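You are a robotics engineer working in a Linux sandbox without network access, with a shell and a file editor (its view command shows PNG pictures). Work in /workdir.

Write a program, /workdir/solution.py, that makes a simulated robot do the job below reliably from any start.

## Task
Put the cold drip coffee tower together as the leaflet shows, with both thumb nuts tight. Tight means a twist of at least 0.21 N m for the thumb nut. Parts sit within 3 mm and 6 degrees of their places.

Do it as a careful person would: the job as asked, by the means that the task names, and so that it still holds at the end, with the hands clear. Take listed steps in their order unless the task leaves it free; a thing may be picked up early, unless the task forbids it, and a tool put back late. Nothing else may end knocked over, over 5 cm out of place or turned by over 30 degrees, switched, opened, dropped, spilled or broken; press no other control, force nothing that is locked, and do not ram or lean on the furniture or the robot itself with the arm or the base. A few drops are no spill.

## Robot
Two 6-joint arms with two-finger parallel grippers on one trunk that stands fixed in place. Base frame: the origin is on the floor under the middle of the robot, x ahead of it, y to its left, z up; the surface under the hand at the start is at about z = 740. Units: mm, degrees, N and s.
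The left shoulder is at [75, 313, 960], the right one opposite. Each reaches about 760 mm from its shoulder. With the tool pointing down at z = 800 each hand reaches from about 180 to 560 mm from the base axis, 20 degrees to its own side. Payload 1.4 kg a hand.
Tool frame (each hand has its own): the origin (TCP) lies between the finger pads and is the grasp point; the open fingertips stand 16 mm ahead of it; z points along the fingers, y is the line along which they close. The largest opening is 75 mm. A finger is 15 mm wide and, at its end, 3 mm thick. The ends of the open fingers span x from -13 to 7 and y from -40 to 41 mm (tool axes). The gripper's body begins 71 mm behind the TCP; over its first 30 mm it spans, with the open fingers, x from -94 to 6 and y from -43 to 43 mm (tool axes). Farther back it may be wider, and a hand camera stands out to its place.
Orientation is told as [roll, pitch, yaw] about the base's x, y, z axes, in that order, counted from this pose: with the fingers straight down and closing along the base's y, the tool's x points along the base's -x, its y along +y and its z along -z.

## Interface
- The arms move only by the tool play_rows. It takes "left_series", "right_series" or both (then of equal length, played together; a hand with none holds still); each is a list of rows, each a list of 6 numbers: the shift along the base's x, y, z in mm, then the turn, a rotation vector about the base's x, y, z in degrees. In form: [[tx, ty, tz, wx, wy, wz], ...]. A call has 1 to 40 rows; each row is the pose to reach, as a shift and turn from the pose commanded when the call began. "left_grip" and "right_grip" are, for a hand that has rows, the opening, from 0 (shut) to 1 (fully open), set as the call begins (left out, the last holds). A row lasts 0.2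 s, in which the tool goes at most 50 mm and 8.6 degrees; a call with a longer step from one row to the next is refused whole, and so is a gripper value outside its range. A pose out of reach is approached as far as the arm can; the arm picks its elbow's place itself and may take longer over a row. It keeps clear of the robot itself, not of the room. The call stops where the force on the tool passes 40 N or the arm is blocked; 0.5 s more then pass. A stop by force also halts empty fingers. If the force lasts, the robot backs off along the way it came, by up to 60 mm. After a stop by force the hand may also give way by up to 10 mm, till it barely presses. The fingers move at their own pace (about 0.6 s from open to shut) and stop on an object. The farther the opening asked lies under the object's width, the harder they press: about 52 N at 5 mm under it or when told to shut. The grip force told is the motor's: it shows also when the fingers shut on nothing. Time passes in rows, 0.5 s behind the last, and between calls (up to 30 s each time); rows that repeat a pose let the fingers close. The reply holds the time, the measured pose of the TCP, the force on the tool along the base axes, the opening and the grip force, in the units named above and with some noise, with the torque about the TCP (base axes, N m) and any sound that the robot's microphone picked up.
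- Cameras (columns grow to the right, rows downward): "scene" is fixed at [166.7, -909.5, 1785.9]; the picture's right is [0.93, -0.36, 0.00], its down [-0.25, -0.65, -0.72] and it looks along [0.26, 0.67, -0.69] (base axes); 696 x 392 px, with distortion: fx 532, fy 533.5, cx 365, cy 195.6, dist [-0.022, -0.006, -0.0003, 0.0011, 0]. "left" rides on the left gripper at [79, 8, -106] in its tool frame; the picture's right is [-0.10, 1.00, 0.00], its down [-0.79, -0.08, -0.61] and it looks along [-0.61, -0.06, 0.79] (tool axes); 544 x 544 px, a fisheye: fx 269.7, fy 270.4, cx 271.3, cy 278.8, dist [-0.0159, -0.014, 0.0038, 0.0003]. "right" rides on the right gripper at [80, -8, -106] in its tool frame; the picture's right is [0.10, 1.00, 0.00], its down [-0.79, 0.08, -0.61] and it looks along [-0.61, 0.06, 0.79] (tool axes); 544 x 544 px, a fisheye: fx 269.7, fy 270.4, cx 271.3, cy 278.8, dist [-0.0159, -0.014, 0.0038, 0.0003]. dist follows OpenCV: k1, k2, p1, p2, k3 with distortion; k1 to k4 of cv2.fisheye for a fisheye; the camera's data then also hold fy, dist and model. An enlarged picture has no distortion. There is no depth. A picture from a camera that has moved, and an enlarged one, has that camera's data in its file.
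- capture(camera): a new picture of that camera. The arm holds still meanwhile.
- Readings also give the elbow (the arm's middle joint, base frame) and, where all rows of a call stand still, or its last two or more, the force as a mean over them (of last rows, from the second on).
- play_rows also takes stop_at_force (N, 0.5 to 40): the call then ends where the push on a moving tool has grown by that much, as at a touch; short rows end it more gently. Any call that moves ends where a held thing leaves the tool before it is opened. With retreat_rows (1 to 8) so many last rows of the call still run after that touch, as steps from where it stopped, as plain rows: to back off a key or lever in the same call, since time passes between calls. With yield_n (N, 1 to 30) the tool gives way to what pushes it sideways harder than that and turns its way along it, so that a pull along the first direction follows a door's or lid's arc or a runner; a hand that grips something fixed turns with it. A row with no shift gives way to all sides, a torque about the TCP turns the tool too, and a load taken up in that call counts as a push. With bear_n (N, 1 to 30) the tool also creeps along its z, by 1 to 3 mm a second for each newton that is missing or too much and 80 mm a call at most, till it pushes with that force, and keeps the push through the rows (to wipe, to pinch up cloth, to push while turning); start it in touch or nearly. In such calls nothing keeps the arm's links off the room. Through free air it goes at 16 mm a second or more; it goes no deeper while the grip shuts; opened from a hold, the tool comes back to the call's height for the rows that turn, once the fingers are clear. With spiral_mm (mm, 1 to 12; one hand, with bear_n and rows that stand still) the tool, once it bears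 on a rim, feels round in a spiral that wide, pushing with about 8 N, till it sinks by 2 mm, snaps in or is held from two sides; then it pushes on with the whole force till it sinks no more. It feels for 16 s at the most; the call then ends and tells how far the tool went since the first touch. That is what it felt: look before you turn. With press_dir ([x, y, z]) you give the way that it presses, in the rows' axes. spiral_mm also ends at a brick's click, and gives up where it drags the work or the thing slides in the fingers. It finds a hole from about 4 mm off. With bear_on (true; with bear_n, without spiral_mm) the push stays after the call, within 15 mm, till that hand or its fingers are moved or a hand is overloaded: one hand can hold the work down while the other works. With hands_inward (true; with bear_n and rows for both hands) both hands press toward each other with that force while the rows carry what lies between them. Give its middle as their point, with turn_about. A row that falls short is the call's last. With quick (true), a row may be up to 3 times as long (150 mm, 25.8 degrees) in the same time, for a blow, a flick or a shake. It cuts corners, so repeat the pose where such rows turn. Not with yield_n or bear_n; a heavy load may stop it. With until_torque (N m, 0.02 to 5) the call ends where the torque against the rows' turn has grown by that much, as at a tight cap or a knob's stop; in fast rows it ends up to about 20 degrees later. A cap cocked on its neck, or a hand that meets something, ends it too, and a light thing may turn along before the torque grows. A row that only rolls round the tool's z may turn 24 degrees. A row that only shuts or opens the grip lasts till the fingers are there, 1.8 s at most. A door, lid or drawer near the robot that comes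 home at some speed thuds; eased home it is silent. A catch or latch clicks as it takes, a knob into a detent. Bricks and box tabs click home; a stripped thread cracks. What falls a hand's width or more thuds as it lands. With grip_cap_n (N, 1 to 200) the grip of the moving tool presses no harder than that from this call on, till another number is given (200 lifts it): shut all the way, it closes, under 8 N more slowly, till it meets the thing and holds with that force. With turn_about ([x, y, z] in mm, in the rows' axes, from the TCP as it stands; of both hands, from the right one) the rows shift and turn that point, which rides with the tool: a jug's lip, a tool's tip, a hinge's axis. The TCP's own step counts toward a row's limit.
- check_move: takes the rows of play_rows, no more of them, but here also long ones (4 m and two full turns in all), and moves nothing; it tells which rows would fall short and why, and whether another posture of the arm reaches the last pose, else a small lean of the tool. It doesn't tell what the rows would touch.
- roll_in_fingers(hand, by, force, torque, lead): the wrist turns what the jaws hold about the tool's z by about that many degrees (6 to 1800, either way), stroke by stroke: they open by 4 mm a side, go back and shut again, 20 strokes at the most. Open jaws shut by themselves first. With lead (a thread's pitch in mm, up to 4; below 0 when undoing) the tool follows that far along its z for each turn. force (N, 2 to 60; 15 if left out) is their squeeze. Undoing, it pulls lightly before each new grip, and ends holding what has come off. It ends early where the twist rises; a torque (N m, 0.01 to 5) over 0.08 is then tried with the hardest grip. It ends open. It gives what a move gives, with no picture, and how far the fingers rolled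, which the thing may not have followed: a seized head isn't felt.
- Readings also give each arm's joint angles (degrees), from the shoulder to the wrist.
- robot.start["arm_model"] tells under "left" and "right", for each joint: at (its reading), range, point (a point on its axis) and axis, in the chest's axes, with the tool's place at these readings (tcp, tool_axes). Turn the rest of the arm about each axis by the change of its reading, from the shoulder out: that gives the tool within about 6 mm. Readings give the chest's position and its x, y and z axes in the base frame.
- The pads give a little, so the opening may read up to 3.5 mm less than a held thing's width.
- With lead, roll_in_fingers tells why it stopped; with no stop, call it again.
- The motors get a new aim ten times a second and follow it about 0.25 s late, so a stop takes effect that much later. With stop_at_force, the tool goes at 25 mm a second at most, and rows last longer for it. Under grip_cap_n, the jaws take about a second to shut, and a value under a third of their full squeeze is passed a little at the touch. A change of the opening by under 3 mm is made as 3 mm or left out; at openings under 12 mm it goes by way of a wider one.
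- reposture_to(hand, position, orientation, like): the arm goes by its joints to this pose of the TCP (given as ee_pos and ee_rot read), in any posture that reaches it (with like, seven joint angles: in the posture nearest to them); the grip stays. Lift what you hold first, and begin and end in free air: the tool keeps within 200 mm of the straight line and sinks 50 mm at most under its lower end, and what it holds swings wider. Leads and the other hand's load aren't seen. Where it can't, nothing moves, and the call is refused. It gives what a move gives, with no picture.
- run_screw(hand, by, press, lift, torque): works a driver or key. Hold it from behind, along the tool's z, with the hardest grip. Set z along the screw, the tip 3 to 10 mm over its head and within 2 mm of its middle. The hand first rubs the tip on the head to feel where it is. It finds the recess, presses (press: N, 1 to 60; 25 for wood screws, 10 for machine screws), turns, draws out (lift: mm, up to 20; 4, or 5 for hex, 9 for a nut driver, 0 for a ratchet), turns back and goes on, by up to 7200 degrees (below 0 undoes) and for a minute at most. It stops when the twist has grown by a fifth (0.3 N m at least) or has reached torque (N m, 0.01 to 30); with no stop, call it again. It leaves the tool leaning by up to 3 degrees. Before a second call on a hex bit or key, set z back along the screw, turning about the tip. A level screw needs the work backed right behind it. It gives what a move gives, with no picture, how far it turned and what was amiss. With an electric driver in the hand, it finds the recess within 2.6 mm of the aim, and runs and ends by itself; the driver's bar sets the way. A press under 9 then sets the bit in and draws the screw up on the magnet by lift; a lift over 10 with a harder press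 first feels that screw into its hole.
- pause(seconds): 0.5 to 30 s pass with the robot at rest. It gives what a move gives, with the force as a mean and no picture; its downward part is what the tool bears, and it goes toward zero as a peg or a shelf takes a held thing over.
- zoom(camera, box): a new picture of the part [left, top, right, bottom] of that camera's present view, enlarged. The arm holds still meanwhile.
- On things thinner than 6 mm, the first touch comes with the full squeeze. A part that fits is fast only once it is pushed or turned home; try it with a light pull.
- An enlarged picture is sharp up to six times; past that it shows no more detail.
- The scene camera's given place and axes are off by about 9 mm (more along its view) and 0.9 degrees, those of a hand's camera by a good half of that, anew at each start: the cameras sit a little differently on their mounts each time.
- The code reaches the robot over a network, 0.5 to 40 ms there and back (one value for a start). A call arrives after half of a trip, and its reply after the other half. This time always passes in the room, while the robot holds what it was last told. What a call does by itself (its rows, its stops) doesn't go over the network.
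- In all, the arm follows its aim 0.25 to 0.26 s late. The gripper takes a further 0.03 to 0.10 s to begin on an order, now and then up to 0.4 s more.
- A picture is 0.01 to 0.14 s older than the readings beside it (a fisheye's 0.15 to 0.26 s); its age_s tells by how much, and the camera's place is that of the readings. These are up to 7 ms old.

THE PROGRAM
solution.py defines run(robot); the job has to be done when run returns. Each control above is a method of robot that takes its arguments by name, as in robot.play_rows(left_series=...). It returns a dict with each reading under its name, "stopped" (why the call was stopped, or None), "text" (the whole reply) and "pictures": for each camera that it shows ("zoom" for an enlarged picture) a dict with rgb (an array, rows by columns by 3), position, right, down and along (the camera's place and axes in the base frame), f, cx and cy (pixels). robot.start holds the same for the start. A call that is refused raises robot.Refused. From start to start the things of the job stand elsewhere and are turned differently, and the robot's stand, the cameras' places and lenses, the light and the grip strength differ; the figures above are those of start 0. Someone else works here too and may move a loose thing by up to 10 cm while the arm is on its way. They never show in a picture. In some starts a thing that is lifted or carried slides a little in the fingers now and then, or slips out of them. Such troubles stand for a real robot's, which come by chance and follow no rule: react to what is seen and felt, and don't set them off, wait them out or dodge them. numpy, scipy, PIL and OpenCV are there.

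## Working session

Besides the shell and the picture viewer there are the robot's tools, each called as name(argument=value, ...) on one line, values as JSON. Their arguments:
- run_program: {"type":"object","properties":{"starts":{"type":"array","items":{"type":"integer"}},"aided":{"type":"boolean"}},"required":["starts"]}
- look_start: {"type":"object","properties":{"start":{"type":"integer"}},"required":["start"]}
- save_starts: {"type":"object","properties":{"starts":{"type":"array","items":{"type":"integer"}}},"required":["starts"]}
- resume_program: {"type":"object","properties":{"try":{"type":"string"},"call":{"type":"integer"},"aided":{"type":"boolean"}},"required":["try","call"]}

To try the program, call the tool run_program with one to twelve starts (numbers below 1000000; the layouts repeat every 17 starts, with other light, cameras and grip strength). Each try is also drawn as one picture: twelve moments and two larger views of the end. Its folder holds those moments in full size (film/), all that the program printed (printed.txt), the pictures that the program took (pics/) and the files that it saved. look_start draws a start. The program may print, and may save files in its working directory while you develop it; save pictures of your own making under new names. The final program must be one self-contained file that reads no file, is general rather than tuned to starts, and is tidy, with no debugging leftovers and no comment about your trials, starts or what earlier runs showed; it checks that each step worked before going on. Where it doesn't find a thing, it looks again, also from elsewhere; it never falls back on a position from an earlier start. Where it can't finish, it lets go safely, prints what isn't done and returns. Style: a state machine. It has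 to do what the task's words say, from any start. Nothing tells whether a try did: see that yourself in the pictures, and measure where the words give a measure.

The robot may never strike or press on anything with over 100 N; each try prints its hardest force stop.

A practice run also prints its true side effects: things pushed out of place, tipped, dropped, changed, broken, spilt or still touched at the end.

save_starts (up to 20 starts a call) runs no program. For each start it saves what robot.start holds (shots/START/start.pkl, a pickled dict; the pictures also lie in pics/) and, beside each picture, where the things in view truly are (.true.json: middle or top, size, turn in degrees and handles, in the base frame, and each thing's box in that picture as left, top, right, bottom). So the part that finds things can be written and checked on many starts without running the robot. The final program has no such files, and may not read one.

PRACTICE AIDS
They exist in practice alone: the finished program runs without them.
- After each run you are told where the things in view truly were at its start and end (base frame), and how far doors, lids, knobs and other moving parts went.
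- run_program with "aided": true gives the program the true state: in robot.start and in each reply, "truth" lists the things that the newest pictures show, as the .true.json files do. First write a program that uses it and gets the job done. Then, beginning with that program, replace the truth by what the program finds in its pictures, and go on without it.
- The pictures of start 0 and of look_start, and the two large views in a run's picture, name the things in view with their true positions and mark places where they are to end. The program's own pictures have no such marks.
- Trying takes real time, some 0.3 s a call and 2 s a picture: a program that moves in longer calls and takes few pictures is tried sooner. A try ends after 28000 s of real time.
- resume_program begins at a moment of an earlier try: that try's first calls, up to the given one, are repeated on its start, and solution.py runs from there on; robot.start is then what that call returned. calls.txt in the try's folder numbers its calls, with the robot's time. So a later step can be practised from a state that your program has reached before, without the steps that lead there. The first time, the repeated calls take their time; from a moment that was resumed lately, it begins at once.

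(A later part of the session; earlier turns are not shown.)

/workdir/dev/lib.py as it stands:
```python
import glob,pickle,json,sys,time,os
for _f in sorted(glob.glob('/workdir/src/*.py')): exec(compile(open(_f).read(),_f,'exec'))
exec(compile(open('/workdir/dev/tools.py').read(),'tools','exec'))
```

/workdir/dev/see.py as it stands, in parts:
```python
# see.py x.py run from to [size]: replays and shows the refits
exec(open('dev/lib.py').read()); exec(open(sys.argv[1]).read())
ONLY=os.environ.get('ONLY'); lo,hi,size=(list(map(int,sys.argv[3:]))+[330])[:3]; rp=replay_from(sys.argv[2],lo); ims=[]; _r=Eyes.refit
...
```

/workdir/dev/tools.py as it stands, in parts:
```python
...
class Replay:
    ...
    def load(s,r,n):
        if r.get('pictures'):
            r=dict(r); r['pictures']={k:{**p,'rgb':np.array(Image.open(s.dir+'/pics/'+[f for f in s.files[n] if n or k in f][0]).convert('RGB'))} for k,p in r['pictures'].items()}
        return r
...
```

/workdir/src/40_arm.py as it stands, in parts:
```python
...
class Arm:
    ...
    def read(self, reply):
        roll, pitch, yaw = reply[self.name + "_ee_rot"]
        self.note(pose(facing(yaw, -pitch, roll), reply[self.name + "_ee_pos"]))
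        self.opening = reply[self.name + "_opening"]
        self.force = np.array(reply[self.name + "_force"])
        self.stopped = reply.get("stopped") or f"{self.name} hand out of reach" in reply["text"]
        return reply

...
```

```bash
cd /workdir; cat src/50_room.py src/55_grips.py src/70_hands.py; cat dev/x3.py dev/state.py dev/wrap.py dev/res.sh dev/mk.sh
```

```text
# ----------------------------------------------------------------------------------------------
# What stands where, and ways for the arms that keep clear of it.
# ----------------------------------------------------------------------------------------------

LINK_RADIUS = 42.0
STAND_FRONT, STAND_TOP, STAND_BOTTOM = 152.0, 892.0, 825.0


class Thing:
    def __init__(self, shape, place):
        self.shape, self.pose = shape, place
        self.in_hand = None
        self.fitted = False

    @property
    def middle(self):
        return apply(self.pose, self.shape.middle)

    @property
    def tilt(self):
        return angle_between(self.pose[:3, 2], UP)


def segment_distance(points, start, end):
    """From each of the points to each of the segments: an array of segments by points."""
    way, length = unit(end - start), norm(end - start)[:, None]
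    along = way @ points.T - dot(way, start)[:, None]
    square = dot(points, points) - 2 * start @ points.T + dot(start, start)[:, None]
    past = along - np.clip(along, 0, length)
    return np.sqrt(np.maximum(square - along ** 2 + past ** 2, 0))


class Room:
    def __init__(self, arms):
        self.arms, self.things, self.boards = arms, [], []
        self.random = np.random.default_rng(0)
        arms[0].twin, arms[1].twin = arms[::-1]

    def standing(self, skip=()):
        return [thing for thing in self.things if thing.in_hand is None and thing not in skip]

    def move_tower(self, base, place):
        motion = place @ inverse(base.pose)
        for thing in self.things:
            if thing is base or thing.fitted:
                thing.pose = motion @ thing.pose

    def floor(self, points, margin=3.0):
        """The height of the table or of a board under each point."""
        height = np.full(points.shape[:-1], TABLE)
        for board in self.boards:
            own = (points - board[:3, 3]) @ board[:3, :3]
            on = np.all(np.abs(own[..., :2]) < BOARD.boxes[0][1][:2] + margin, -1)
            height[on] = TABLE + BOARD_THICKNESS
        return height

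    def free_table(self, skip):
        """For each point of the map, how far the bare table is free around it."""
        points = grid(MAP_X, MAP_Y, [TABLE])
        free = (self.floor(points, 0) == TABLE).reshape(len(MAP_X), len(MAP_Y)).astype(np.uint8)
        for thing in self.standing(skip):
            cells = (apply(thing.pose, thing.shape.skin)[:, 1::-1] - [MAP_Y[0], MAP_X[0]]) / MAP_STEP
            cv2.fillConvexPoly(free, cv2.convexHull(cells.round().astype(np.int32)), 0)
        outside, inside = (cv2.distanceTransform(m, cv2.DIST_L2, 3) for m in (free, 1 - free))
        return (outside - inside).ravel() * MAP_STEP

    def tip_height(self, tool, grip):
        """How far the fingertips stay above the table and the boards while they shut."""
        half = max(grip.opening, grip.width) / 2 + 3
        tips = apply(tool, grid([-5, 6], spaced(-half, half, 12), [FINGER_TIP]))
        return (tips[:, 2] - self.floor(tips)).min()


def bones(arm, joints):
    points, axes = links(joints + arm.errors[OFFSET], arm.stand + arm.errors[STAND])
    return [*zip(points, points[1:]), (points[3], points[3] + 70 * axes[..., 0])]


class Space:
    """The room as one arm meets it, with its fingers so far open and with what it holds."""

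    WEIGHTS = np.array([8, 8, 6, 4, 3, 2.0])

    def __init__(self, room, arm, opening, skip=(), alone=False):
        self.room, self.arm, self.load = room, arm, arm.held
        self.corners, planes = np.vstack(hand_pieces(round(opening))), hand_planes(round(opening))
        self.planes, self.firsts = np.vstack(planes), np.cumsum([0] + [len(p) for p in planes[:-1]])
        self.corners = self.corners[self.corners[:, 2] < 0] if skip else self.corners
        if self.load:
            self.corners = np.vstack([self.corners,
                                      apply(self.load.in_hand, self.load.shape.skin[::3])])
        other, thick = arm.twin, []
        thin = [apply(thing.pose, thing.shape.skin) for thing in room.standing(skip)]
        thin.append(other.stand[None])
        if not alone:
            thin.append(apply(other.tool, np.vstack(hand_pieces(round(other.opening)))))
            thick = [np.linspace(*ends, 8) for ends in bones(other, other.joints)]
            thick.append(apply(other.tool, np.linspace([-44, 0, -166], [-44, 0, -60], 4)))
        self.points = np.vstack(thin + thick)
        self.radii = LINK_RADIUS * (np.arange(len(self.points)) >= sum(map(len, thin)))

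    def gaps(self, joints):
        """For each row of joints, how near arm, hand and load come to anything (40 at most)."""
        tools, points, radii = self.arm.true_pose(joints), self.points, self.radii
        corners = apply(tools, self.corners)
        x, z = corners[..., 0], corners[..., 2]
        from_stand = np.maximum(x - STAND_FRONT, np.maximum(z - STAND_TOP, STAND_BOTTOM - z))
        gaps = np.minimum(np.minimum(z - self.room.floor(corners), from_stand).min(1), 40.0)
        for start, end in bones(self.arm, joints):
            away = segment_distance(points[::3], start, end) - radii[::3] - LINK_RADIUS
            gaps = np.minimum(gaps, away.min(1))
        for i, tool in enumerate(tools):
            near = norm(points - apply(tool, [-10, 0, -70])) < (235 if self.load else 190) + radii
            if gaps[i] > -5 and near.any():
                own = apply(inverse(tool), points[near])
                away = np.maximum.reduceat(self.planes[:, :3] @ own.T + self.planes[:, 3:],
                                           self.firsts).min(0)
                if self.load:
                    in_load = apply(inverse(self.load.in_hand), own)
                    away = np.minimum(away, self.load.shape.distance(in_load))
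                gaps[i] = min(gaps[i], (away - radii[near]).min())
        return gaps

    def length(self, a, b):
        return norm((a - b) * self.WEIGHTS)

    def leg(self, a, b):
        return np.linspace(a, b, int(self.length(a, b) / 12) + 2)[1:]

    def stops_near(self, joints, round_):
        """Places to try on the way: at first up and back from here, later anywhere nearby."""
        random, tool = self.room.random, self.arm.true_pose(joints)
        if round_ == 0:
            stops = self.arm.solve(np.array([raised(drawn_back(tool, back), up) for back, up in
                                             grid([0, 25, 60], [0, 30, 80, 150, 230])[1:]]))
        else:
            stops = joints + random.normal(0, 1, (12, 6)) * random.uniform(15, 130) / self.WEIGHTS
        return stops[(joint_room(stops) > min(10, joint_room(joints))) & (stops[:, 2] > min(55, joints[2]))]

    def route(self, goal):
        """A dense run of joint readings from the arm's place to the goal, or None."""
        for margin, rounds in ((16, 5), (10, 10), (5, 30)):
            path = self.search(goal, margin, rounds)
            if path is not None:
                return path
        return None

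    def search(self, goal, margin, rounds):
        """Grows two trees of free legs, one from each end, till a free leg joins them."""
        ends = np.array([self.arm.joints, goal])
        at_ends = self.gaps(ends)

        def clear(rows):
            wanted = np.min([gap - 1.5 + 0.06 * self.length(rows, end)
                             for gap, end in zip(at_ends, ends)], 0)
            return self.gaps(rows) >= np.minimum(wanted, margin)

        def free(a, b):
            return all(clear(self.leg(a, b)[::-step]).all() for step in (12, 4, 1))

        def shortened(way):
            if len(way) == 1:
                return []
            reach = next(i for i in range(len(way) - 1, 0, -1) if i == 1 or free(way[0], way[i]))
            return [self.leg(way[0], way[reach])] + shortened(way[reach:])

        if free(*ends):
            return self.leg(*ends)
        trees, tried = ([[ends[0]]], [[ends[1]]]), set()
        for round_ in range(rounds):
            for tree in trees:
                way = tree[self.room.random.integers(len(tree))]
                stops = self.stops_near(way[-1], round_)
                tree += [way + [stop] for stop in stops if free(way[-1], stop)]
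            wholes = {(i, j): np.array(a + b[::-1]) for i, a in enumerate(trees[0])
                      for j, b in enumerate(trees[1]) if (i, j) not in tried}
            for i, j in sorted(wholes, key=lambda k: self.length(wholes[k][1:], wholes[k][:-1]).sum())[:30]:
                tried.add((i, j))
                if free(trees[0][i][-1], trees[1][j][-1]):
                    return np.vstack(shortened(wholes[i, j]))
        return None
# ----------------------------------------------------------------------------------------------
# Grips, and choosing one that suits both the place where a thing is and where it is to go.
# ----------------------------------------------------------------------------------------------

Grip = namedtuple("Grip", "pose width opening retreat cost")
Plan = namedtuple("Plan", "cost arm grip take put goal")
Goal = namedtuple("Goal", "pose lift")


def grip_at(shape, point, course, pitch, width, cost, ahead=10.0, spare=22.0):
    """A grip with the shape's point between the pads, so far ahead of the tool's origin.

    Its retreat is the shift, in the tool's axes, that takes the open fingers clear of the thing.
    """
    tool = pose(facing(course, pitch), point) @ shift(0, 0, -ahead)
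    x, y, z = apply(inverse(tool), shape.skin).T
    between = (x > -25) & (x < 10) & (np.abs(y) < width / 2 + 1)
    return Grip(tool, width, min(width + spare, FULL_OPENING),
                UP * (z[between].min() - FINGER_TIP - 6), cost)


def grip_in_hole(course, pitch):
    """The fingertips spread in the middle hole of a shelf."""
    axes = facing(course, pitch)
    corners = np.array([[6, 0, FINGER_TIP], [-5, 0, FINGER_TIP]]) @ axes.T
    forward = hinge(course, 2)[:, 0]
    tool = pose(axes, -corners[0] + UP * 2.5
                + forward * np.interp(pitch, [0, 20, 45, 60], [-9, -4.5, 1.5, 6]))
    return Grip(tool, 27.0, 13.0, axes.T @ UP * 22, abs(pitch - 22) / 20)


def grips_across(shape, height, width, pitches, best, ahead=10.0):
    return [grip_at(shape, UP * height, 0, pitch, width, abs(pitch - best) / 30, ahead)
            for pitch in pitches]


GRIPS = {
    SLEEVE: grips_across(SLEEVE, 68, 20, range(0, 81, 8), 56, 3),
    CARAFE: grips_across(CARAFE, 46, 56, range(0, 71, 10), 30, 5),
    CUP: grips_across(CUP, 42, 52, range(-20, 141, 10), 35, 5),
    TANK: grips_across(TANK, 56, 56, range(-20, 141, 10), 45, 5),
    SIEVE: grips_across(SIEVE, 42, 14, range(0, 61, 10), 30, 9),
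    LID: grips_across(LID, 24, 18, range(0, 71, 10), 45),
    NUT: grips_across(NUT, 11, 28, range(0, 166, 15), 15),
    SHELF: [grip_in_hole(*row) for row in grid(range(0, 180, 15), [12, 22, 32, 42, 52])],
}


def turns_of(shape):
    """The turns that leave a shape as it is."""
    return spin(np.arange(0, 360, 10 if shape.round else 180))


def strain(joints):
    """Grows as the joints come near the ends of their ranges."""
    room = np.minimum(joints - JOINT_LOW, JOINT_HIGH - joints)
    crooked = ((joints[..., 4] / 70) ** 2 + (joints[..., 5] / 130) ** 2
               + (np.maximum(85 - joints[..., 2], 0) / 30) ** 2)
    return np.where(room.min(-1) > 1, (6 / (room.clip(0) + 3)).sum(-1) + crooked, np.inf)


class Planner:
    def __init__(self, room):
        self.room = room

    def way_to(self, arm, thing, grip, goal):
        """The cheapest pose of the hand for a grip on the thing at a place, and its cost."""
        room, tools = self.room, goal.pose @ turns_of(thing.shape) @ grip.pose
        ways = np.stack([tools @ shift(grip.retreat * share) for share in (0, 0.5, 1)]
                        + [raised(tools, goal.lift * share) for share in (0.33, 0.66, 1)], 1)
        joints = arm.solve(ways)
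        costs = strain(joints).max(1)
        if costs.min() == np.inf:
            return np.inf, None
        opened, shut = (Space(room, arm, width, [thing], alone=True)
                        for width in (grip.opening, grip.width))
        best = np.inf, None
        for i in np.argsort(costs):
            if costs[i] + 1 >= best[0]:
                break
            gap = min(opened.gaps(joints[i, :3]).min(), shut.gaps(joints[i, 3:]).min(),
                      3 * room.tip_height(tools[i], grip) + 4, 12)
            if gap > 2 and costs[i] + 12 / gap < best[0]:
                best = costs[i] + 12 / gap, tools[i]
        return best

    def plan(self, thing, goals, grips, arms):
        """The best way to bring the thing to one of the goals in one grip, or None."""
        best = None
        for arm in arms:
            for grip in sorted(grips, key=lambda grip: grip.cost):
                if best and grip.cost + 3 > best.cost:
                    break
                taking, take = self.way_to(arm, thing, grip, Goal(thing.pose, 40))
                for goal in goals if take is not None else []:
                    putting, put = self.way_to(arm, thing, grip, goal)
                    cost = (grip.cost + taking + putting
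                            + norm(goal.pose[:3, 3] - thing.middle) / 400
                            + max(0, -arm.side * thing.middle[1]) / 100)
                    if put is not None and (best is None or cost < best.cost):
                        best = Plan(cost, arm, grip, take, put, goal)
        return best
# ----------------------------------------------------------------------------------------------
# Handling: taking a thing, lining it up over its place, and letting it down.
# ----------------------------------------------------------------------------------------------

def pushing(depth):
    """The lag with which the hand bears down lightly."""
    return np.array([0, 0, -depth, 0, 0, 0.0])


class Hands:
    def __init__(self, room, eyes):
        self.room, self.eyes = room, eyes

    def go(self, arm, tool, opening=None):
        joints = arm.solve(tool)
        for _ in range(3):
            space, alone = (Space(self.room, arm, opening or arm.opening, alone=flag)
                            for flag in (False, True))
            crowded = space.gaps(joints[None])[0] < min(25, alone.gaps(joints[None])[0])
            path = None if crowded else space.route(joints)
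            if path is None and not self.parked(arm.twin):
                self.park(arm.twin)
            elif path is None:
                raise Setback("no free way")
            elif arm.follow(path, opening=opening):
                return
        raise Setback("stopped on the way")

    @staticmethod
    def parking(arm):
        return pose(facing(0, 20), [370, 330 * arm.side, 1020])

    def parked(self, arm):
        return norm(difference(self.parking(arm), arm.tool)) < 20

    def park(self, arm):
        if not self.parked(arm):
            path = Space(self.room, arm, FULL_OPENING).route(arm.solve(self.parking(arm)))
            if path is None:
                raise Setback("no free way")
            arm.follow(path, opening=FULL_OPENING)

    def watch(self, arm, points, skip=(), across=None):
        """Takes the free hand to where its camera sees the points, if possible across a direction."""
        middle = points.mean(0)
        course, slope, distance = grid(heading(middle - arm.stand) + spaced(-45, 45, 15),
                                       [42, 55, 68, 80], [220, 260, 300, 350]).T
        axes = facing(course, slope - 20)
        eyes = middle - facing(course, slope)[..., 2] * distance[:, None]
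        tools = np.vstack([arm.tool[None], pose(axes, eyes - axes @ arm.mount[:3, 3])])
        joints, eyes = arm.solve(tools), apply(tools, arm.mount[:3, 3])
        sight = unit(middle - eyes)
        costs = (strain(joints) / 2 + norm(eyes - middle) / 100 + abs(sight[:, 2] + 0.45) * 2
                 + angle_between(sight, tools[:, :3, :3] @ [-0.3, 0, 0.95]).clip(15) / 8)
        if across is not None:
            costs += 3 * dot(sight, across) ** 2
        costs[0] -= 0.7
        space, best = Space(self.room, arm, FULL_OPENING), (np.inf, None)
        things = [thing for thing in self.room.standing(skip)
                  if norm(thing.middle - middle) < 300]
        for i in np.argsort(costs):
            if costs[i] >= best[0]:
                break
            if space.gaps(joints[i:i + 1])[0] > 30:
                hidden = (hand_hides(points, eyes[i], arm.twin.tool, arm.twin.opening)
                          | hand_hides(points, eyes[i], tools[i], FULL_OPENING))
                for thing in things:
                    own = inverse(thing.pose)
                    hidden |= thing.shape.hides(apply(own, points), apply(own, eyes[i]))
                best = min(best, (costs[i] + 5 * hidden.mean(), i))
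        if best[1] is None:
            raise Setback("no place to look from")
        log('watch', arm.name, best, eyes[best[1]], angle_between(sight[best[1]], UP if across is None else across))
        if best[1] > 0:
            self.go(arm, tools[best[1]], FULL_OPENING)

    def take(self, thing, plan):
        arm, grip, shape = plan.arm, plan.grip, thing.shape
        self.go(arm, raised(drawn_back(plan.take @ shift(grip.retreat), 10), 15), grip.opening)
        fit = self.eyes.refit_near(View(arm), thing, 12, 4)
        log('take', shape.name, arm.name, 'pitch', angle_between(grip.pose[:3, 2], -UP), fit.quality, fit.in_sight,
            difference(fit.pose, thing.pose, shape.middle), arm.solve(plan.take))
        take = nearest_turn(shape, fit.pose, thing.pose) @ inverse(thing.pose) @ plan.take
        thing.pose = nearest_turn(shape, fit.pose, thing.pose)
        arm.settle(take @ shift(grip.retreat), 2.5)
        arm.slide(take, 0.3)
        arm.settle(take, 1.2)
        arm.aim = arm.reading
        before = arm.tool
        arm.grip(0 if grip.opening > grip.width else FULL_OPENING)
        log('gripped', arm.opening, difference(take, before), difference(arm.tool, before))
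        if abs(arm.opening - grip.width) > 4.5:
            raise Setback("missed")
        thing.in_hand, arm.held = inverse(arm.tool) @ thing.pose, thing
        if shape is SLEEVE:
            self.room.things.append(Thing(PEG, thing.pose))
        arm.slide(raised(arm.tool, 45), 0.3)

    def tool_for(self, arm, place):
        """The pose of the hand that brings what it holds to the place."""
        thing = arm.held
        return nearest_turn(thing.shape, place, arm.tool @ thing.in_hand) @ inverse(thing.in_hand)

    def let_go(self, arm, grip):
        thing = arm.held
        arm.grip(grip.opening, grip_cap_n=200)
        thing.pose, thing.in_hand, arm.held = arm.tool @ thing.in_hand, None, None
        arm.slide(arm.tool @ shift(grip.retreat), 0.4, lag=pushing(0))

    def line_up(self, arm, support, offset, height):
        """Holds the thing so high over its place, which is given in the support's axes."""
        eyes, thing = self.eyes, arm.held
        points = apply(arm.tool @ thing.in_hand, thing.shape.skin[::5])
        self.watch(arm.twin, np.vstack([points, points - 40 * UP]), [eyes.base, support],
                   unit(points.mean(0) - apply(arm.tool, arm.mount[:3, 3])))
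        for round_ in range(4):
            views = [eyes.view_of_tower(arm.twin), eyes.view_of_tower(arm)][::-1]
            eyes.measure_held(views, *((7, 10) if round_ == 0 else (1.7, 2)))
            seen = support.pose
            if support is not eyes.base:
                fit = eyes.measure(views, support, 0.7, 0.3)
                log('support', fit.quality, fit.in_sight, difference(fit.pose, support.pose, UP * support.shape.height))
                seen = fit.pose
            place = arm.tool @ inverse(views[0].tool) @ seen @ shift(offset)
            miss = difference(self.tool_for(arm, raised(place, height)), arm.tool, thing.in_hand[:3, 3])
            log('line up', miss)
            if norm(miss[:2]) < 0.8 and norm(miss[3:]) < 1.2 and abs(miss[2]) < 3.5:
                break
            self.hold_at(arm, raised(place, height))
        return place

    def hold_at(self, arm, place):
        """Brings the underside of the held thing to the place, as exactly as the arm can."""
        for _ in range(5):
            tool = self.tool_for(arm, place)
            miss = difference(tool, arm.tool, arm.held.in_hand[:3, 3])
            log('  hold', miss)
            if norm(miss * [1, 1, 0.15, 0.4, 0.4, 0.6]) < 0.55:
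                break
            arm.slide(tool, 0.3)

    def height_over(self, arm, place):
        return apply(inverse(place), apply(arm.tool, arm.held.in_hand[:3, 3]))

    @staticmethod
    def wiggle(arm, reach, sink):
        """Sinks while going to and fro, so that what meets a rim slides over it and finds its way in."""
        count = np.arange(1, 41)
        way = circle(5)[(count - 1) // 8] * np.sin(count * np.pi / 4)[:, None] * reach
        twist = 0 if arm.held.shape.round else reach / 3 * np.sin(count * np.pi * 0.3)
        steps = np.c_[way[:, :2], -sink * count / 40, 0 * way[:, :2], twist + 0 * count]
        arm.play(nudged(arm.aim, steps))

    def lower(self, arm, place, entry):
        carry, self.eyes.pushed = arm.lag, 1.0

        def down_to(height, steer):
            lag = np.r_[arm.lag[:2], carry[2], arm.lag[3:]] if steer else carry
            arm.slide(self.tool_for(arm, raised(place, height)), 0.2, lag=lag)
            log('down', height - entry, self.height_over(arm, place) - UP * entry, arm.lag - carry, arm.force, arm.opening)
            return self.height_over(arm, place)[2]

        reaches = [2.5, 3.5, 5.0]
        depths = [-3, 0, 4, 9, 14, 19, 26, *spaced(26, max(entry, 27), 45)[1:]]
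        for depth in [depth for depth in depths if depth < entry - 1] + [entry + 5]:
            if depth == 14 and arm.held.shape is SLEEVE:
                arm.grip(0, grip_cap_n=5)
            reached = down_to(entry - depth, depth < 10)
            while reached > max(entry - depth + 7, 2.5):
                if not reaches:
                    raise Setback("stuck")
                down_to(reached + 2, False)
                self.wiggle(arm, reaches.pop(0), 8)
                log('stirred', self.height_over(arm, place) - UP * entry, arm.lag - carry)
                reached = down_to(entry - depth, False)
        arm.slide(self.tool_for(arm, place), 0.2, lag=pushing(3))
        log('seated', self.height_over(arm, place), arm.lag, arm.force)
NAMES={'dripper base':BASE,'dripper shelf':SHELF,'pillar sleeve':SLEEVE,'thumb nut':NUT,'small carafe':CARAFE,'filter cup':CUP,'dripper tank':TANK,'coffee sieve':SIEVE,'knobbed lid':LID}
def seed(robot,room):
    seen=set()
    for t in robot.start['truth']:
        k=(t['name'],tuple(t['centre']))
        if k in seen: continue
        seen.add(k)
        if t['name'] in NAMES and NAMES[t['name']] is not BASE:
            S=NAMES[t['name']]; room.things.append(Thing(S,shift(t['centre'])@spin(t['yaw'])@shift(0,0,-S.height/2)))
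def go(room,arm,tool,opening=None):
    path=room.route(arm,arm.solve(tool),opening)
    if path is None: log('no route'); raise RuntimeError('no route')
    return arm.follow(path,**({} if opening is None else {'opening':opening}))
def begin(robot):
    arms=[Arm(robot,'left'),Arm(robot,'right')]; room=Room(arms); eyes=Eyes(room); seed(robot,room)
    for a in arms:
        p=a.tool[:3,3]
        a.follow(np.linspace(a.joints,a.solve(pose(facing(0,20),[p[0]+10,p[1],1025])),12))
    for a in arms:
        for i,(x,y,c,p) in enumerate([(345,110,-15,20),(370,330,0,20)]):
            a.follow(np.linspace(a.joints,a.solve(pose(facing(c*a.side,p),[x,y*a.side,1020])),30))
            v=View(a)
            if i==0: eyes.sight_fingers(v)
            f=eyes.search_base(v)
            if f: eyes.learn_from_base(v,f)
        room.boards+=[f.pose for f in Finder(v,table_white(v),room.floor,[(BASE,eyes.base.pose)]+[(BOARD,b) for b in room.boards]).find(BOARD,False)]
    log('boards',[b[:3,3] for b in room.boards])
    return arms,room,eyes

STEPS=[(CARAFE,None,0,22,7.4),(SLEEVE,None,72,22,204),(SLEEVE,None,-72,22,204),(SHELF,None,0,108,118),(CUP,SHELF,0,-10,22),(SIEVE,CUP,0,26,30),(SLEEVE,None,72,120,106),(SLEEVE,None,-72,120,106),(SHELF,None,0,206,20)]
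def prepare(robot):
    arms,room,eyes=begin(robot); pl=Planner(room); base=eyes.base; hands=Hands(room,eyes)
    tb=[t for t in robot.start['truth'] if t['name']=='dripper base'][0]; off=shift(*(base.pose[:2,3]-tb['centre'][:2]),0)
    for t in room.things:
        if t is not base: t.pose=off@t.pose
    mover=BaseMover(room,hands)
    for _ in range(4):
        if off_work_place(eyes.calibration.stations[-1])<1: break
        mover.pull(base)
        for i,a in enumerate(arms):
            hands.go(a,pose(facing(-35*a.side,30),[290,150*a.side,1040])); v=View(a); f=eyes.search_base(v); eyes.learn_from_base(v,f); hands.park(a)
    return hands,{None:base},0
RESUME=None
def run(robot):
    hands,done,k=load_state(RESUME,robot) if RESUME else prepare(robot)
    room,eyes=hands.room,hands.eyes; arms=room.arms; arms[0].twin,arms[1].twin=arms[::-1]; pl=Planner(room)
    for k,(S,on,x,z,entry) in list(enumerate(STEPS))[k:]:
        checkpoint((hands,done,k))
        sup=done[on]; offset=np.array([x,0,z],float); goal=Goal(sup.pose@shift(offset),entry+7)
        plans=[(pl.plan(t,[goal],GRIPS[S],arms),t) for t in room.things if t.shape is S and not t.fitted]
        p,t=min((pt for pt in plans if pt[0]),key=lambda pt:pt[0].cost)
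        log('=====',S.name,p.cost,p.arm.solve(p.put))
        hands.take(t,p); a=p.arm
        hover=raised(nearest_turn(S,goal.pose,p.put@t.in_hand),entry+7)@inverse(t.in_hand)
        hands.go(a,raised(hover,18))
        place=hands.line_up(a,sup,offset,entry+6)
        hands.lower(a,place,entry)
        hands.let_go(a,p.grip)
        t.pose=nearest_turn(S,goal.pose@inverse(goal.pose)@sup.pose@shift(offset),t.pose); t.fitted=True; done[S]=t
        if S in (SLEEVE,SHELF): eyes.frame=eyes.frame.joined(S,offset)
        vs=[eyes.view_of_tower(a.twin),eyes.view_of_tower(a)]; f=eyes.measure(vs,t,3,2); log('check',f.quality,f.in_sight,difference(f.pose,t.pose))
    checkpoint((hands,done,len(STEPS)))
import pickle
def save_state(obj,path):
    G=globals(); named={id(v):k for k,v in G.items() if isinstance(v,Shape) or (isinstance(v,type) and v.__module__==Shape.__module__)}
    class P(pickle.Pickler):
        def persistent_id(s,o): return 'robot' if type(o).__name__ in('_Recorder','Replay','Fake') else named.get(id(o))
    with open(path,'wb') as f: P(f).dump(obj)
def load_state(path,robot):
    class U(pickle.Unpickler):
        def persistent_load(s,k): return robot if k=='robot' else globals()[k]
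    return U(open(path,'rb')).load()


# ---- development wrapper: records the replies and a log
import pickle, time, traceback
np.set_printoptions(precision=1, suppress=True, linewidth=200)
_resume=globals().get('RESUME'); _first=int(_resume.split('_')[-1][:-4]) if _resume else 0
if _resume: open('from.txt','w').write(_resume)
_calls=[]; _log=open('log.txt','w'); _now=[0.]
def _f(x): return round(float(x),2) if isinstance(x,(float,np.floating)) else [_f(y) for y in x] if isinstance(x,(list,tuple)) else int(x) if isinstance(x,np.integer) else x
def log(*a):
    print(f'[{_first+len(_calls)} {_now[0]:.0f}s]',*map(_f,a),file=_log,flush=True)
def checkpoint(obj): save_state(obj,f'state_{_first+len(_calls)}.pkl')
def _slim(r):
    r=dict(r)
    if 'pictures' in r: r['pictures']={k:{a:b for a,b in p.items() if a!='rgb'} for k,p in r['pictures'].items()}
    return r
class _Recorder:
    def __init__(s,r): s._r=r; s.start=r.start; s.Refused=r.Refused
    def __getattr__(s,name):
        def call(**kw):
            try: r=getattr(s._r,name)(**kw)
            except s._r.Refused as e:
                _calls.append((name,kw,'refused: '+str(e))); log('REFUSED',name,e); raise
            _calls.append((name,kw,_slim(r))); _now[0]=r.get('t',_now[0])
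            if r.get('stopped'): log('stopped',name,r['stopped'])
            return r
        return call
_run=run
def run(robot):
    try: _run(_Recorder(robot))
    except Exception:
        log(traceback.format_exc()); print(traceback.format_exc().splitlines()[-1])
    finally: pickle.dump((_slim(robot.start),_calls),open('calls.pkl','wb'))
#!/bin/bash
# res.sh run call files...: build resuming from a checkpoint
cd /workdir; r=$1; c=$2; shift 2; echo "RESUME='/workdir/runs/$r/state_$c.pkl'" > /tmp/resume.py; dev/mk.sh "$@" /tmp/resume.py
#!/bin/bash
# dev build: all modules + given files + recording wrapper
cd /workdir; (for f in src/*.py "$@"; do cat $f; echo; echo; done; cat dev/state.py dev/wrap.py) > solution.py; python3 -c "import ast;ast.parse(open('solution.py').read())"
```

```bash
cd /workdir; cat > /tmp/p.py <<'E'
exec(open('dev/lib.py').read())
import pickle,re,collections
out=pickle.load(open('runs/023_start0/probe.pkl','rb'))
print(len(out))
c=collections.Counter(re.sub(r'[-\d.]+','#',t)[:200] for P,t in out)
for k,v in c.most_common(12): print(v,k)
print(out[3][1])
E
python3 /tmp/p.py
```

```text
160
76 every row is in reach
8 right hand would fall short: row # (row #: joint # at its end (# is at the shoulder); short by # mm and # degrees; another posture of the arm reaches the last pose)
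7 right hand would fall short: row #, #, # (row #: joint # at its end (# is at the shoulder); short by # mm and # degrees; another posture of the arm reaches the last pose)
5 right hand would fall short: row #, #, # (row #: the arm would meet the robot's body; short by # mm and # degrees; no clear posture reaches the last pose from here; it does with the tool turned by [#,
5 right hand would fall short: row #, #, #, #, #, #, #, # (row #: the arm would meet the robot's body; short by # mm and # degrees; no clear posture reaches the last pose from here; it does with the too
4 right hand would fall short: row #, #, #, #, #, #, #, #, #, #, #, #, #, #, #, #, #, # (row #: the arm would meet the robot's body; short by # mm and # degrees; no clear posture reaches the last pose f
4 right hand would fall short: row # (row #: the arm would meet the robot's body; short by # mm and # degrees; no clear posture reaches the last pose from here; it does with the tool turned by [#, #, #]
4 right hand would fall short: row #, #, #, #, #, #, #, #, #, #, #, # (row #: the arm would meet the robot's body; short by # mm and # degrees; no clear posture reaches the last pose from here; it does 
3 right hand would fall short: row #, #, #, # (row #: the arm would meet the robot's body; short by # mm and # degrees; no clear posture reaches the last pose from here; it does with the tool turned by 
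3 right hand would fall short: row #, # (row #: the arm would meet the robot's body; short by # mm and # degrees; no clear posture reaches the last pose from here; it does with the tool turned by [#, #,
3 right hand would fall short: row #, #, #, #, #, #, #, #, #, #, #, #, #, #, #, #, # (row #: the arm would meet the robot's body; short by # mm and # degrees; no clear posture reaches the last pose from
3 right hand would fall short: row #, #, #, #, #, #, # (row #: the arm would meet the robot's body; short by # mm and # degrees; no clear posture reaches the last pose from here; it does with the tool t
right hand would fall short: row 18, 19, 20, 21, 22 (row 18: the arm would meet the robot's body; short by 9.0 mm and 0.0 degrees; no clear posture reaches the last pose from here; it does with the tool turned by [1.0, 30.0, 0.0] degrees about the base axes)
```

```bash
cd /workdir; cat src/20_shapes.py | sed -n 1,256p
```

```text
# ----------------------------------------------------------------------------------------------
# The shapes of the things. Each has its origin in the middle of its underside.
# ----------------------------------------------------------------------------------------------

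TABLE = 740.0
BOARD_THICKNESS = 8.0
PLATE, ROD_X, ROD_TOP, SPIGOT = 22.0, 72.0, 226.0, 22.0

Outline = namedtuple("Outline", "points along outward weight")


class Shape:
    """The edges that a camera may see on a thing, and the tubes and boxes that it fills."""

    def __init__(self, name, colour):
        self.name, self.colour = name, colour
        self.edges, self.tubes, self.boxes, self.skin = [], [], [], []

    def edge(self, points, along, face, other_face, rounding, weight, crease):
        """Points where two faces meet. crease is their weight when both faces are in sight."""
        inward = (face + other_face) / (1 + dot(face, other_face))[..., None]
        columns = np.broadcast_arrays(points - rounding * inward, along, face, other_face,
                                      np.array([rounding, weight, crease], float))
        self.edges.append(np.hstack(columns))
        return self

    def line(self, start, end, face, other_face, rounding=0.0, weight=1.0, crease=1.0, step=5.0):
        start, end = np.array(start, float), np.array(end, float)
        count = max(2, int(norm(end - start) / step))
        points = start + np.outer((np.arange(count) + 0.5) / count, end - start)
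        return self.edge(points, unit(end - start), face, other_face, rounding, weight, crease)

    def ring(self, radius, z, slopes, rounding=0.0, weight=1.0, crease=0.5, x=0.0):
        """A round edge. slopes tell where its faces look: 0 outward, 90 up, 180 inward."""
        out = circle(int(np.clip(radius * 2.4, 16, 56)))
        faces = [out * np.cos(a) + UP * np.sin(a) for a in np.radians(slopes)]
        return self.edge(out * radius + [x, 0, z], np.cross(UP, out), *faces, rounding, weight,
                         crease)

    def tube(self, bore, radius, low, high, rounding=0.5, weight=1.0, foot=0.5, rim=1.0, x=0.0,
             step=2.5):
        """foot and rim tell how plainly its lower and its upper edge show."""
        self.tubes.append((x, bore, radius, low, high))
        self.ring(radius, high, (0, 90), rounding, weight * rim, weight * rim * 0.4, x)
        self.ring(radius, low, (-90, 0), rounding, weight * foot, weight * foot * 0.4, x)
        if bore:
            self.ring(bore, high, (90, 180), rounding / 2, weight * 0.6, weight * 0.4, x)
            self.ring(bore, low, (180, 270), rounding / 2, weight * 0.3, weight * 0.2, x)
        for way in (UP, -UP):
            self.line([x, 0, low + rounding + 0.5], [x, 0, high - rounding - 0.5], 0 * UP, 0 * UP,
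                      radius, weight, 0.0, step)
            self.edges[-1][:, 3:6] = way
        around = circle(max(4, int(radius)))
        self.skin += [around * radius + [x, 0, z] for z in spaced(low, high, 7)]
        self.skin += [circle(int(r) + 1) * r + [x, 0, z] for z in (low, high)
                      for r in np.arange(bore, radius - 5, 8)]
        return self

    def box(self, length, width, high, rounding, foot, crease):
        size = np.array([length / 2, width / 2, high])
        self.boxes.append((size * [-1, -1, 0], size))
        corners = size * [[1, 1, 1], [-1, 1, 1], [-1, -1, 1], [1, -1, 1]]
        faces = [EY, -EX, -EY, EX]
        step = max(5.0, length / 40)
        for i, (a, b) in enumerate(zip(corners, np.roll(corners, -1, 0))):
            inset, down = unit(b - a) * 2, UP * high
            self.line(a + inset, b - inset, faces[i], UP, rounding, 1.0, crease, step)
            self.line(a + inset - down, b - inset - down, faces[i], -UP, rounding, foot,
                      foot * crease, step)
            self.line(b - down + 2 * UP, b - 2 * UP, faces[i], faces[i - 3], rounding, 1, crease, 3)
        inner = grid(*(spaced(low, top, 9) for low, top in zip(*self.boxes[-1])))
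        self.skin.append(inner[np.any((np.abs(inner) > size - 0.1), 1)])
        return self

    def done(self, middle, core):
        """core: points that show the thing's colour from whichever side it is seen."""
        self.edges, self.skin = np.vstack(self.edges), np.vstack(self.skin)
        self.middle, self.core = UP * middle, np.array(core, float)
        self.radius = norm(self.skin - self.middle).max()
        self.height = self.skin[:, 2].max()
        self.round = not self.boxes
        return self

    def joined(self, other, offset):
        """This shape with another one fixed on it."""
        shape = copy(self)
        shape.edges = np.vstack([self.edges, other.edges + np.r_[offset, np.zeros(12)]])
        shape.skin = np.vstack([self.skin, other.skin + offset])
        shape.boxes = self.boxes + [(low + offset, high + offset) for low, high in other.boxes]
        shape.tubes = self.tubes + [tuple(np.add(tube, [offset[0], 0, 0, offset[2], offset[2]]))
                                    for tube in other.tubes]
        return shape

    def distance(self, points):
        """How far points lie outside the thing."""
        gaps = [np.max(np.maximum(low - points, points - high), -1) for low, high in self.boxes]
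        for x, bore, radius, low, high in self.tubes:
            off, z = np.hypot(points[..., 0] - x, points[..., 1]), points[..., 2]
            side = np.maximum(off - radius, bore - off) if bore else off - radius
            gaps.append(np.maximum(side, np.maximum(low - z, z - high)))
        return np.min(gaps, 0)

    def hides(self, points, eye, grown=0.0):
        """Which of the points the thing hides from the eye."""
        length, ray = norm(eye - points), unit(eye - points) + 1e-9

        def between(start, way, low, high):
            a, b = (low - start) / way, (high - start) / way
            return np.minimum(a, b), np.maximum(a, b)

        def within(start, radius):
            a, b = dot(ray[:, :2], ray[:, :2]), dot(start, ray[:, :2])
            half = np.sqrt(np.maximum(b * b - a * (dot(start, start) - radius ** 2), 0))
            return (-b - half) / a, (-b + half) / a

        hidden = np.zeros(len(points), bool)
        for x, bore, radius, low, high in self.tubes:
            start = points[:, :2] - [x, 0]
            a, b = between(points[:, 2], ray[:, 2], low - grown, high + grown)
            c, d = within(start, radius + grown)
            enter, leave = np.maximum(np.maximum(a, c), 1), np.minimum(np.minimum(b, d), length)
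            inside = np.maximum(leave - enter, 0)
            if bore:
                c, d = within(start, bore - grown)
                inside -= np.maximum(np.minimum(leave, d) - np.maximum(enter, c), 0)
            hidden |= inside > 0.2
        for low, high in self.boxes:
            a, b = between(points, ray, low - grown + 0.5, high + grown - 0.5)
            hidden |= np.minimum(b.min(1), length) - np.maximum(a.max(1), 1) > 0.2
        return hidden

    def outline(self, eye):
        """The edges that are in sight from the eye, which is given in the thing's own axes."""
        centre, along, face, other_face, rest = np.split(self.edges, 5, 1)
        rounding, weight, crease = rest.T
        sight, both = eye - centre, face + other_face
        shown, other_shown = dot(sight, face) > 0, dot(sight, other_face) > 0
        outward = unit(np.cross(along, sight))
        outward *= np.where(dot(outward, both) < 0, -1, 1)[:, None]
        across = sight - along * dot(sight, along)[:, None]
        lean = np.minimum(rounding / norm(across), 1)[:, None]
        grazed = outward * np.sqrt(1 - lean ** 2) + unit(across) * lean
        folded = shown & other_shown
        points = centre + rounding[:, None] * np.where(folded[:, None], unit(both), grazed)
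        weight = np.where(folded, crease, weight) * (shown | other_shown | (norm(both) == 0))
        keep = np.flatnonzero(weight > 0)
        keep = keep[~self.hides(points[keep], eye, -0.45)]
        return Outline(points[keep], along[keep], outward[keep], weight[keep])


def rings_of(radii, heights, count=6):
    return np.vstack([circle(count) * r + UP * z for r in radii for z in heights])


def base_shape():
    shape = Shape("base", "walnut").box(200, 110, PLATE, 2.6, 0.0, 0.3)
    shape.tube(28.8, 35.4, PLATE - 1, PLATE + 7.4, 1.1, 0.7, 0.0)
    shape.ring(35.4, PLATE, (-1, 1), weight=0).ring(28.8, PLATE, (179, 181), weight=0)
    for x in (-ROD_X, ROD_X):
        shape.tube(0, 4, PLATE + 2, ROD_TOP - 3, 0.0, foot=0, rim=0, x=x, step=4.0)
        shape.ring(3, ROD_TOP, (0, 90), 0.2, 2, 1, x).ring(4, ROD_TOP - 8, (-1, 1), 0, 0, 2, x)
        shape.skin.append(circle(4) * 3 + [x, 0, ROD_TOP])
    return shape.done(60, grid([-88, -52, 52, 88], [-42, -15, 15, 42], [PLATE]))


def shelf_shape():
    shape = Shape("shelf", "walnut").box(180, 56, 12, 0.6, 0.15, 0.5)
    for x, radius in ((-ROD_X, 4.6), (0, 19.5), (ROD_X, 4.6)):
        shape.ring(radius, 12, (90, 180), 0.0, 1.0, 0.7, x)
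        shape.ring(radius, 0, (180, 270), 0.0, 0.0, 0.0, x)
    return shape.done(6, grid([-82, -55, -32, 32, 55, 82], [-19, 19], [6]))


def beaker_shape(name, colour, radius, height):
    shape = Shape(name, colour).tube(0, 18.45, 1.5, SPIGOT, 0.0, foot=0).tube(0, 17, 0, 2, weight=0)
    shape.ring(18.45, 1.5, (-45, 0), crease=0.3).ring(17, 0, (-90, -45), crease=0.3)
    shape.tube(0, radius, SPIGOT, 26, 0.1, foot=1, rim=0).ring(radius, 26.4, (-1, 1), 0, 0, 0.5)
    shape.tube(radius - 3, radius, 26, height, 0.6, foot=0)
    return shape.done(height / 2 + 4, rings_of([radius - 8], [26, height / 2 + 8, height - 8]))


BASE = base_shape()
SHELF = shelf_shape()
BOARD = (Shape("board", "tan").box(220, 270, BOARD_THICKNESS, 0.6, 0.5, 0.3)
         .done(4, grid(spaced(-96, 96, 48), spaced(-120, 120, 48), [BOARD_THICKNESS])))
SLEEVE = (Shape("sleeve", "black").tube(4.9, 10, 0, 86, 1.0)
          .done(43, rings_of([5], spaced(8, 78, 14), 3)))
PEG = Shape("peg", "tan").tube(0, 5, 0, 18).done(9, [[0, 0, 9]])
NUT = (Shape("thumb nut", "brass").tube(4.6, 9.2, 0, 4.5, 0.3, 0.5, 1.0)
       .tube(4.6, 14, 4, 16, 1.4, foot=1.0, step=1.5).done(9, rings_of([9.5], [7, 13])))
CARAFE = (Shape("carafe", "red").tube(0, 26, 0, 2, weight=0).tube(0, 27.7, 1.5, 41, 0.8, rim=0)
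          .tube(24.6, 28.1, 40.3, 54.5, 0.0, 1.5, 1.0).tube(24.6, 27.7, 54, 66, 0.3, foot=0.0)
          .done(33, rings_of([28], [47], 16)))
CUP = beaker_shape("filter cup", "cream", 26, 56)
TANK = beaker_shape("tank", "blue", 28, 82)
SIEVE = (Shape("sieve", "black").tube(0, 22, 0, 3, 0.3).tube(0, 2.5, 3, 34, 0.0, 1.0, 0.0, step=2)
         .tube(0, 7, 34, 48, 2.0, 2.0, 1.0, step=1.5).done(20, rings_of([3.5], [38, 44], 4)))
LID = (Shape("lid", "walnut").tube(0, 24.3, 0, 5.5, 0.5, 0.5).tube(0, 29, 5, 13, 2.0, foot=1.0)
       .tube(0, 9, 13, 31, 3.0, 0.7, 0.0, step=1.5).done(13, rings_of([12, 22], [10], 8)))


# The hand, as convex pieces in the tool's axes.

FULL_OPENING = 75.0
FINGER_TIP = 16.0


@lru_cache(maxsize=None)
def hand_pieces(opening):
    """The corners of the fingers, the body, the motor, the camera's stick and the camera."""
    tip = [(6, 16, 3), (-5, 16, 3), (-21, 0, 4), (-55, -24, 9), (8, -24, 10)]
    root = [(8, -20, 9), (-55, -24, 9), (-95, -36, 9), (-95, -47, 20), (8, -47, 22)]
    pieces = [np.array([(x, side * (opening / 2 + y), z) for x, z, thick in corners
                        for y in (0, thick)], float) for side in (1, -1) for corners in (tip, root)]
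    half = max(44, opening / 2 + 22)
    pieces.append(grid([-95, 8], [-half, half], [-72, -45]))
    pieces.append(grid([-95, -15], [-44, 44], [-101, -72]))
    pieces.append(np.vstack([circle(8) * 33 + [-44, 0, z] for z in (-200, -72)]))
    pieces.append(grid([-15, 72], [-14, 14], [-122, -109]))
    pieces.append(grid([72, 98], [-20, 20], [-127, -101]))
    return pieces


@lru_cache(maxsize=None)
def hand_planes(opening):
    """For each piece, its faces as rows (normal, offset)."""
    return [np.unique(ConvexHull(piece).equations.round(5), axis=0)
            for piece in hand_pieces(opening)]


def hand_hides(points, eye, tool, opening):
    """Which of the points a hand hides from the eye, which may be its own camera."""
    points, eye = apply(inverse(tool), points), apply(inverse(tool), eye)
    hidden = np.zeros(len(points), bool)
    for planes in hand_planes(round(opening))[:-3 if norm(eye - [80, 0, -106]) < 30 else None]:
        at_eye = planes[:, :3] @ eye + planes[:, 3] - 1.5
        at_point = points @ planes[:, :3].T + planes[:, 3] - 1.5
        crossing = at_eye / (at_eye - at_point + 1e-9)
        enter = np.where(at_point < at_eye, crossing, 0).max(1)
        leave = np.where(at_point >= at_eye, crossing, 1).min(1)
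        hidden |= np.maximum(enter, 0) < np.minimum(leave, 1)
    return hidden


def finger_shape(opening):
    """The edges of the fingers' ends that their own camera sees."""
    shape = Shape("fingers", "black")
    edges = [((6, 3.1, 15), (8.2, 5.9, -12)), ((8.5, 6.1, -14), (8.5, 8.6, -20)),
             ((6, 0.6, 16), (6, 2.5, 16)), ((5, 0, 16), (-4.2, 0, 16)),
             ((-6, 0, 15.1), (-21, 0, -2.1))]
    for side in (1, -1):
        for ends in edges:
            start, end = (np.array(ends) + EY * opening / 2) * [1, side, 1]
            shape.line(start, end, 0 * UP, 0 * UP, step=norm(end - start) / 8.5)
            shape.skin.append([start, end])
    return shape.done(8, [[0, 0, 0]])
```

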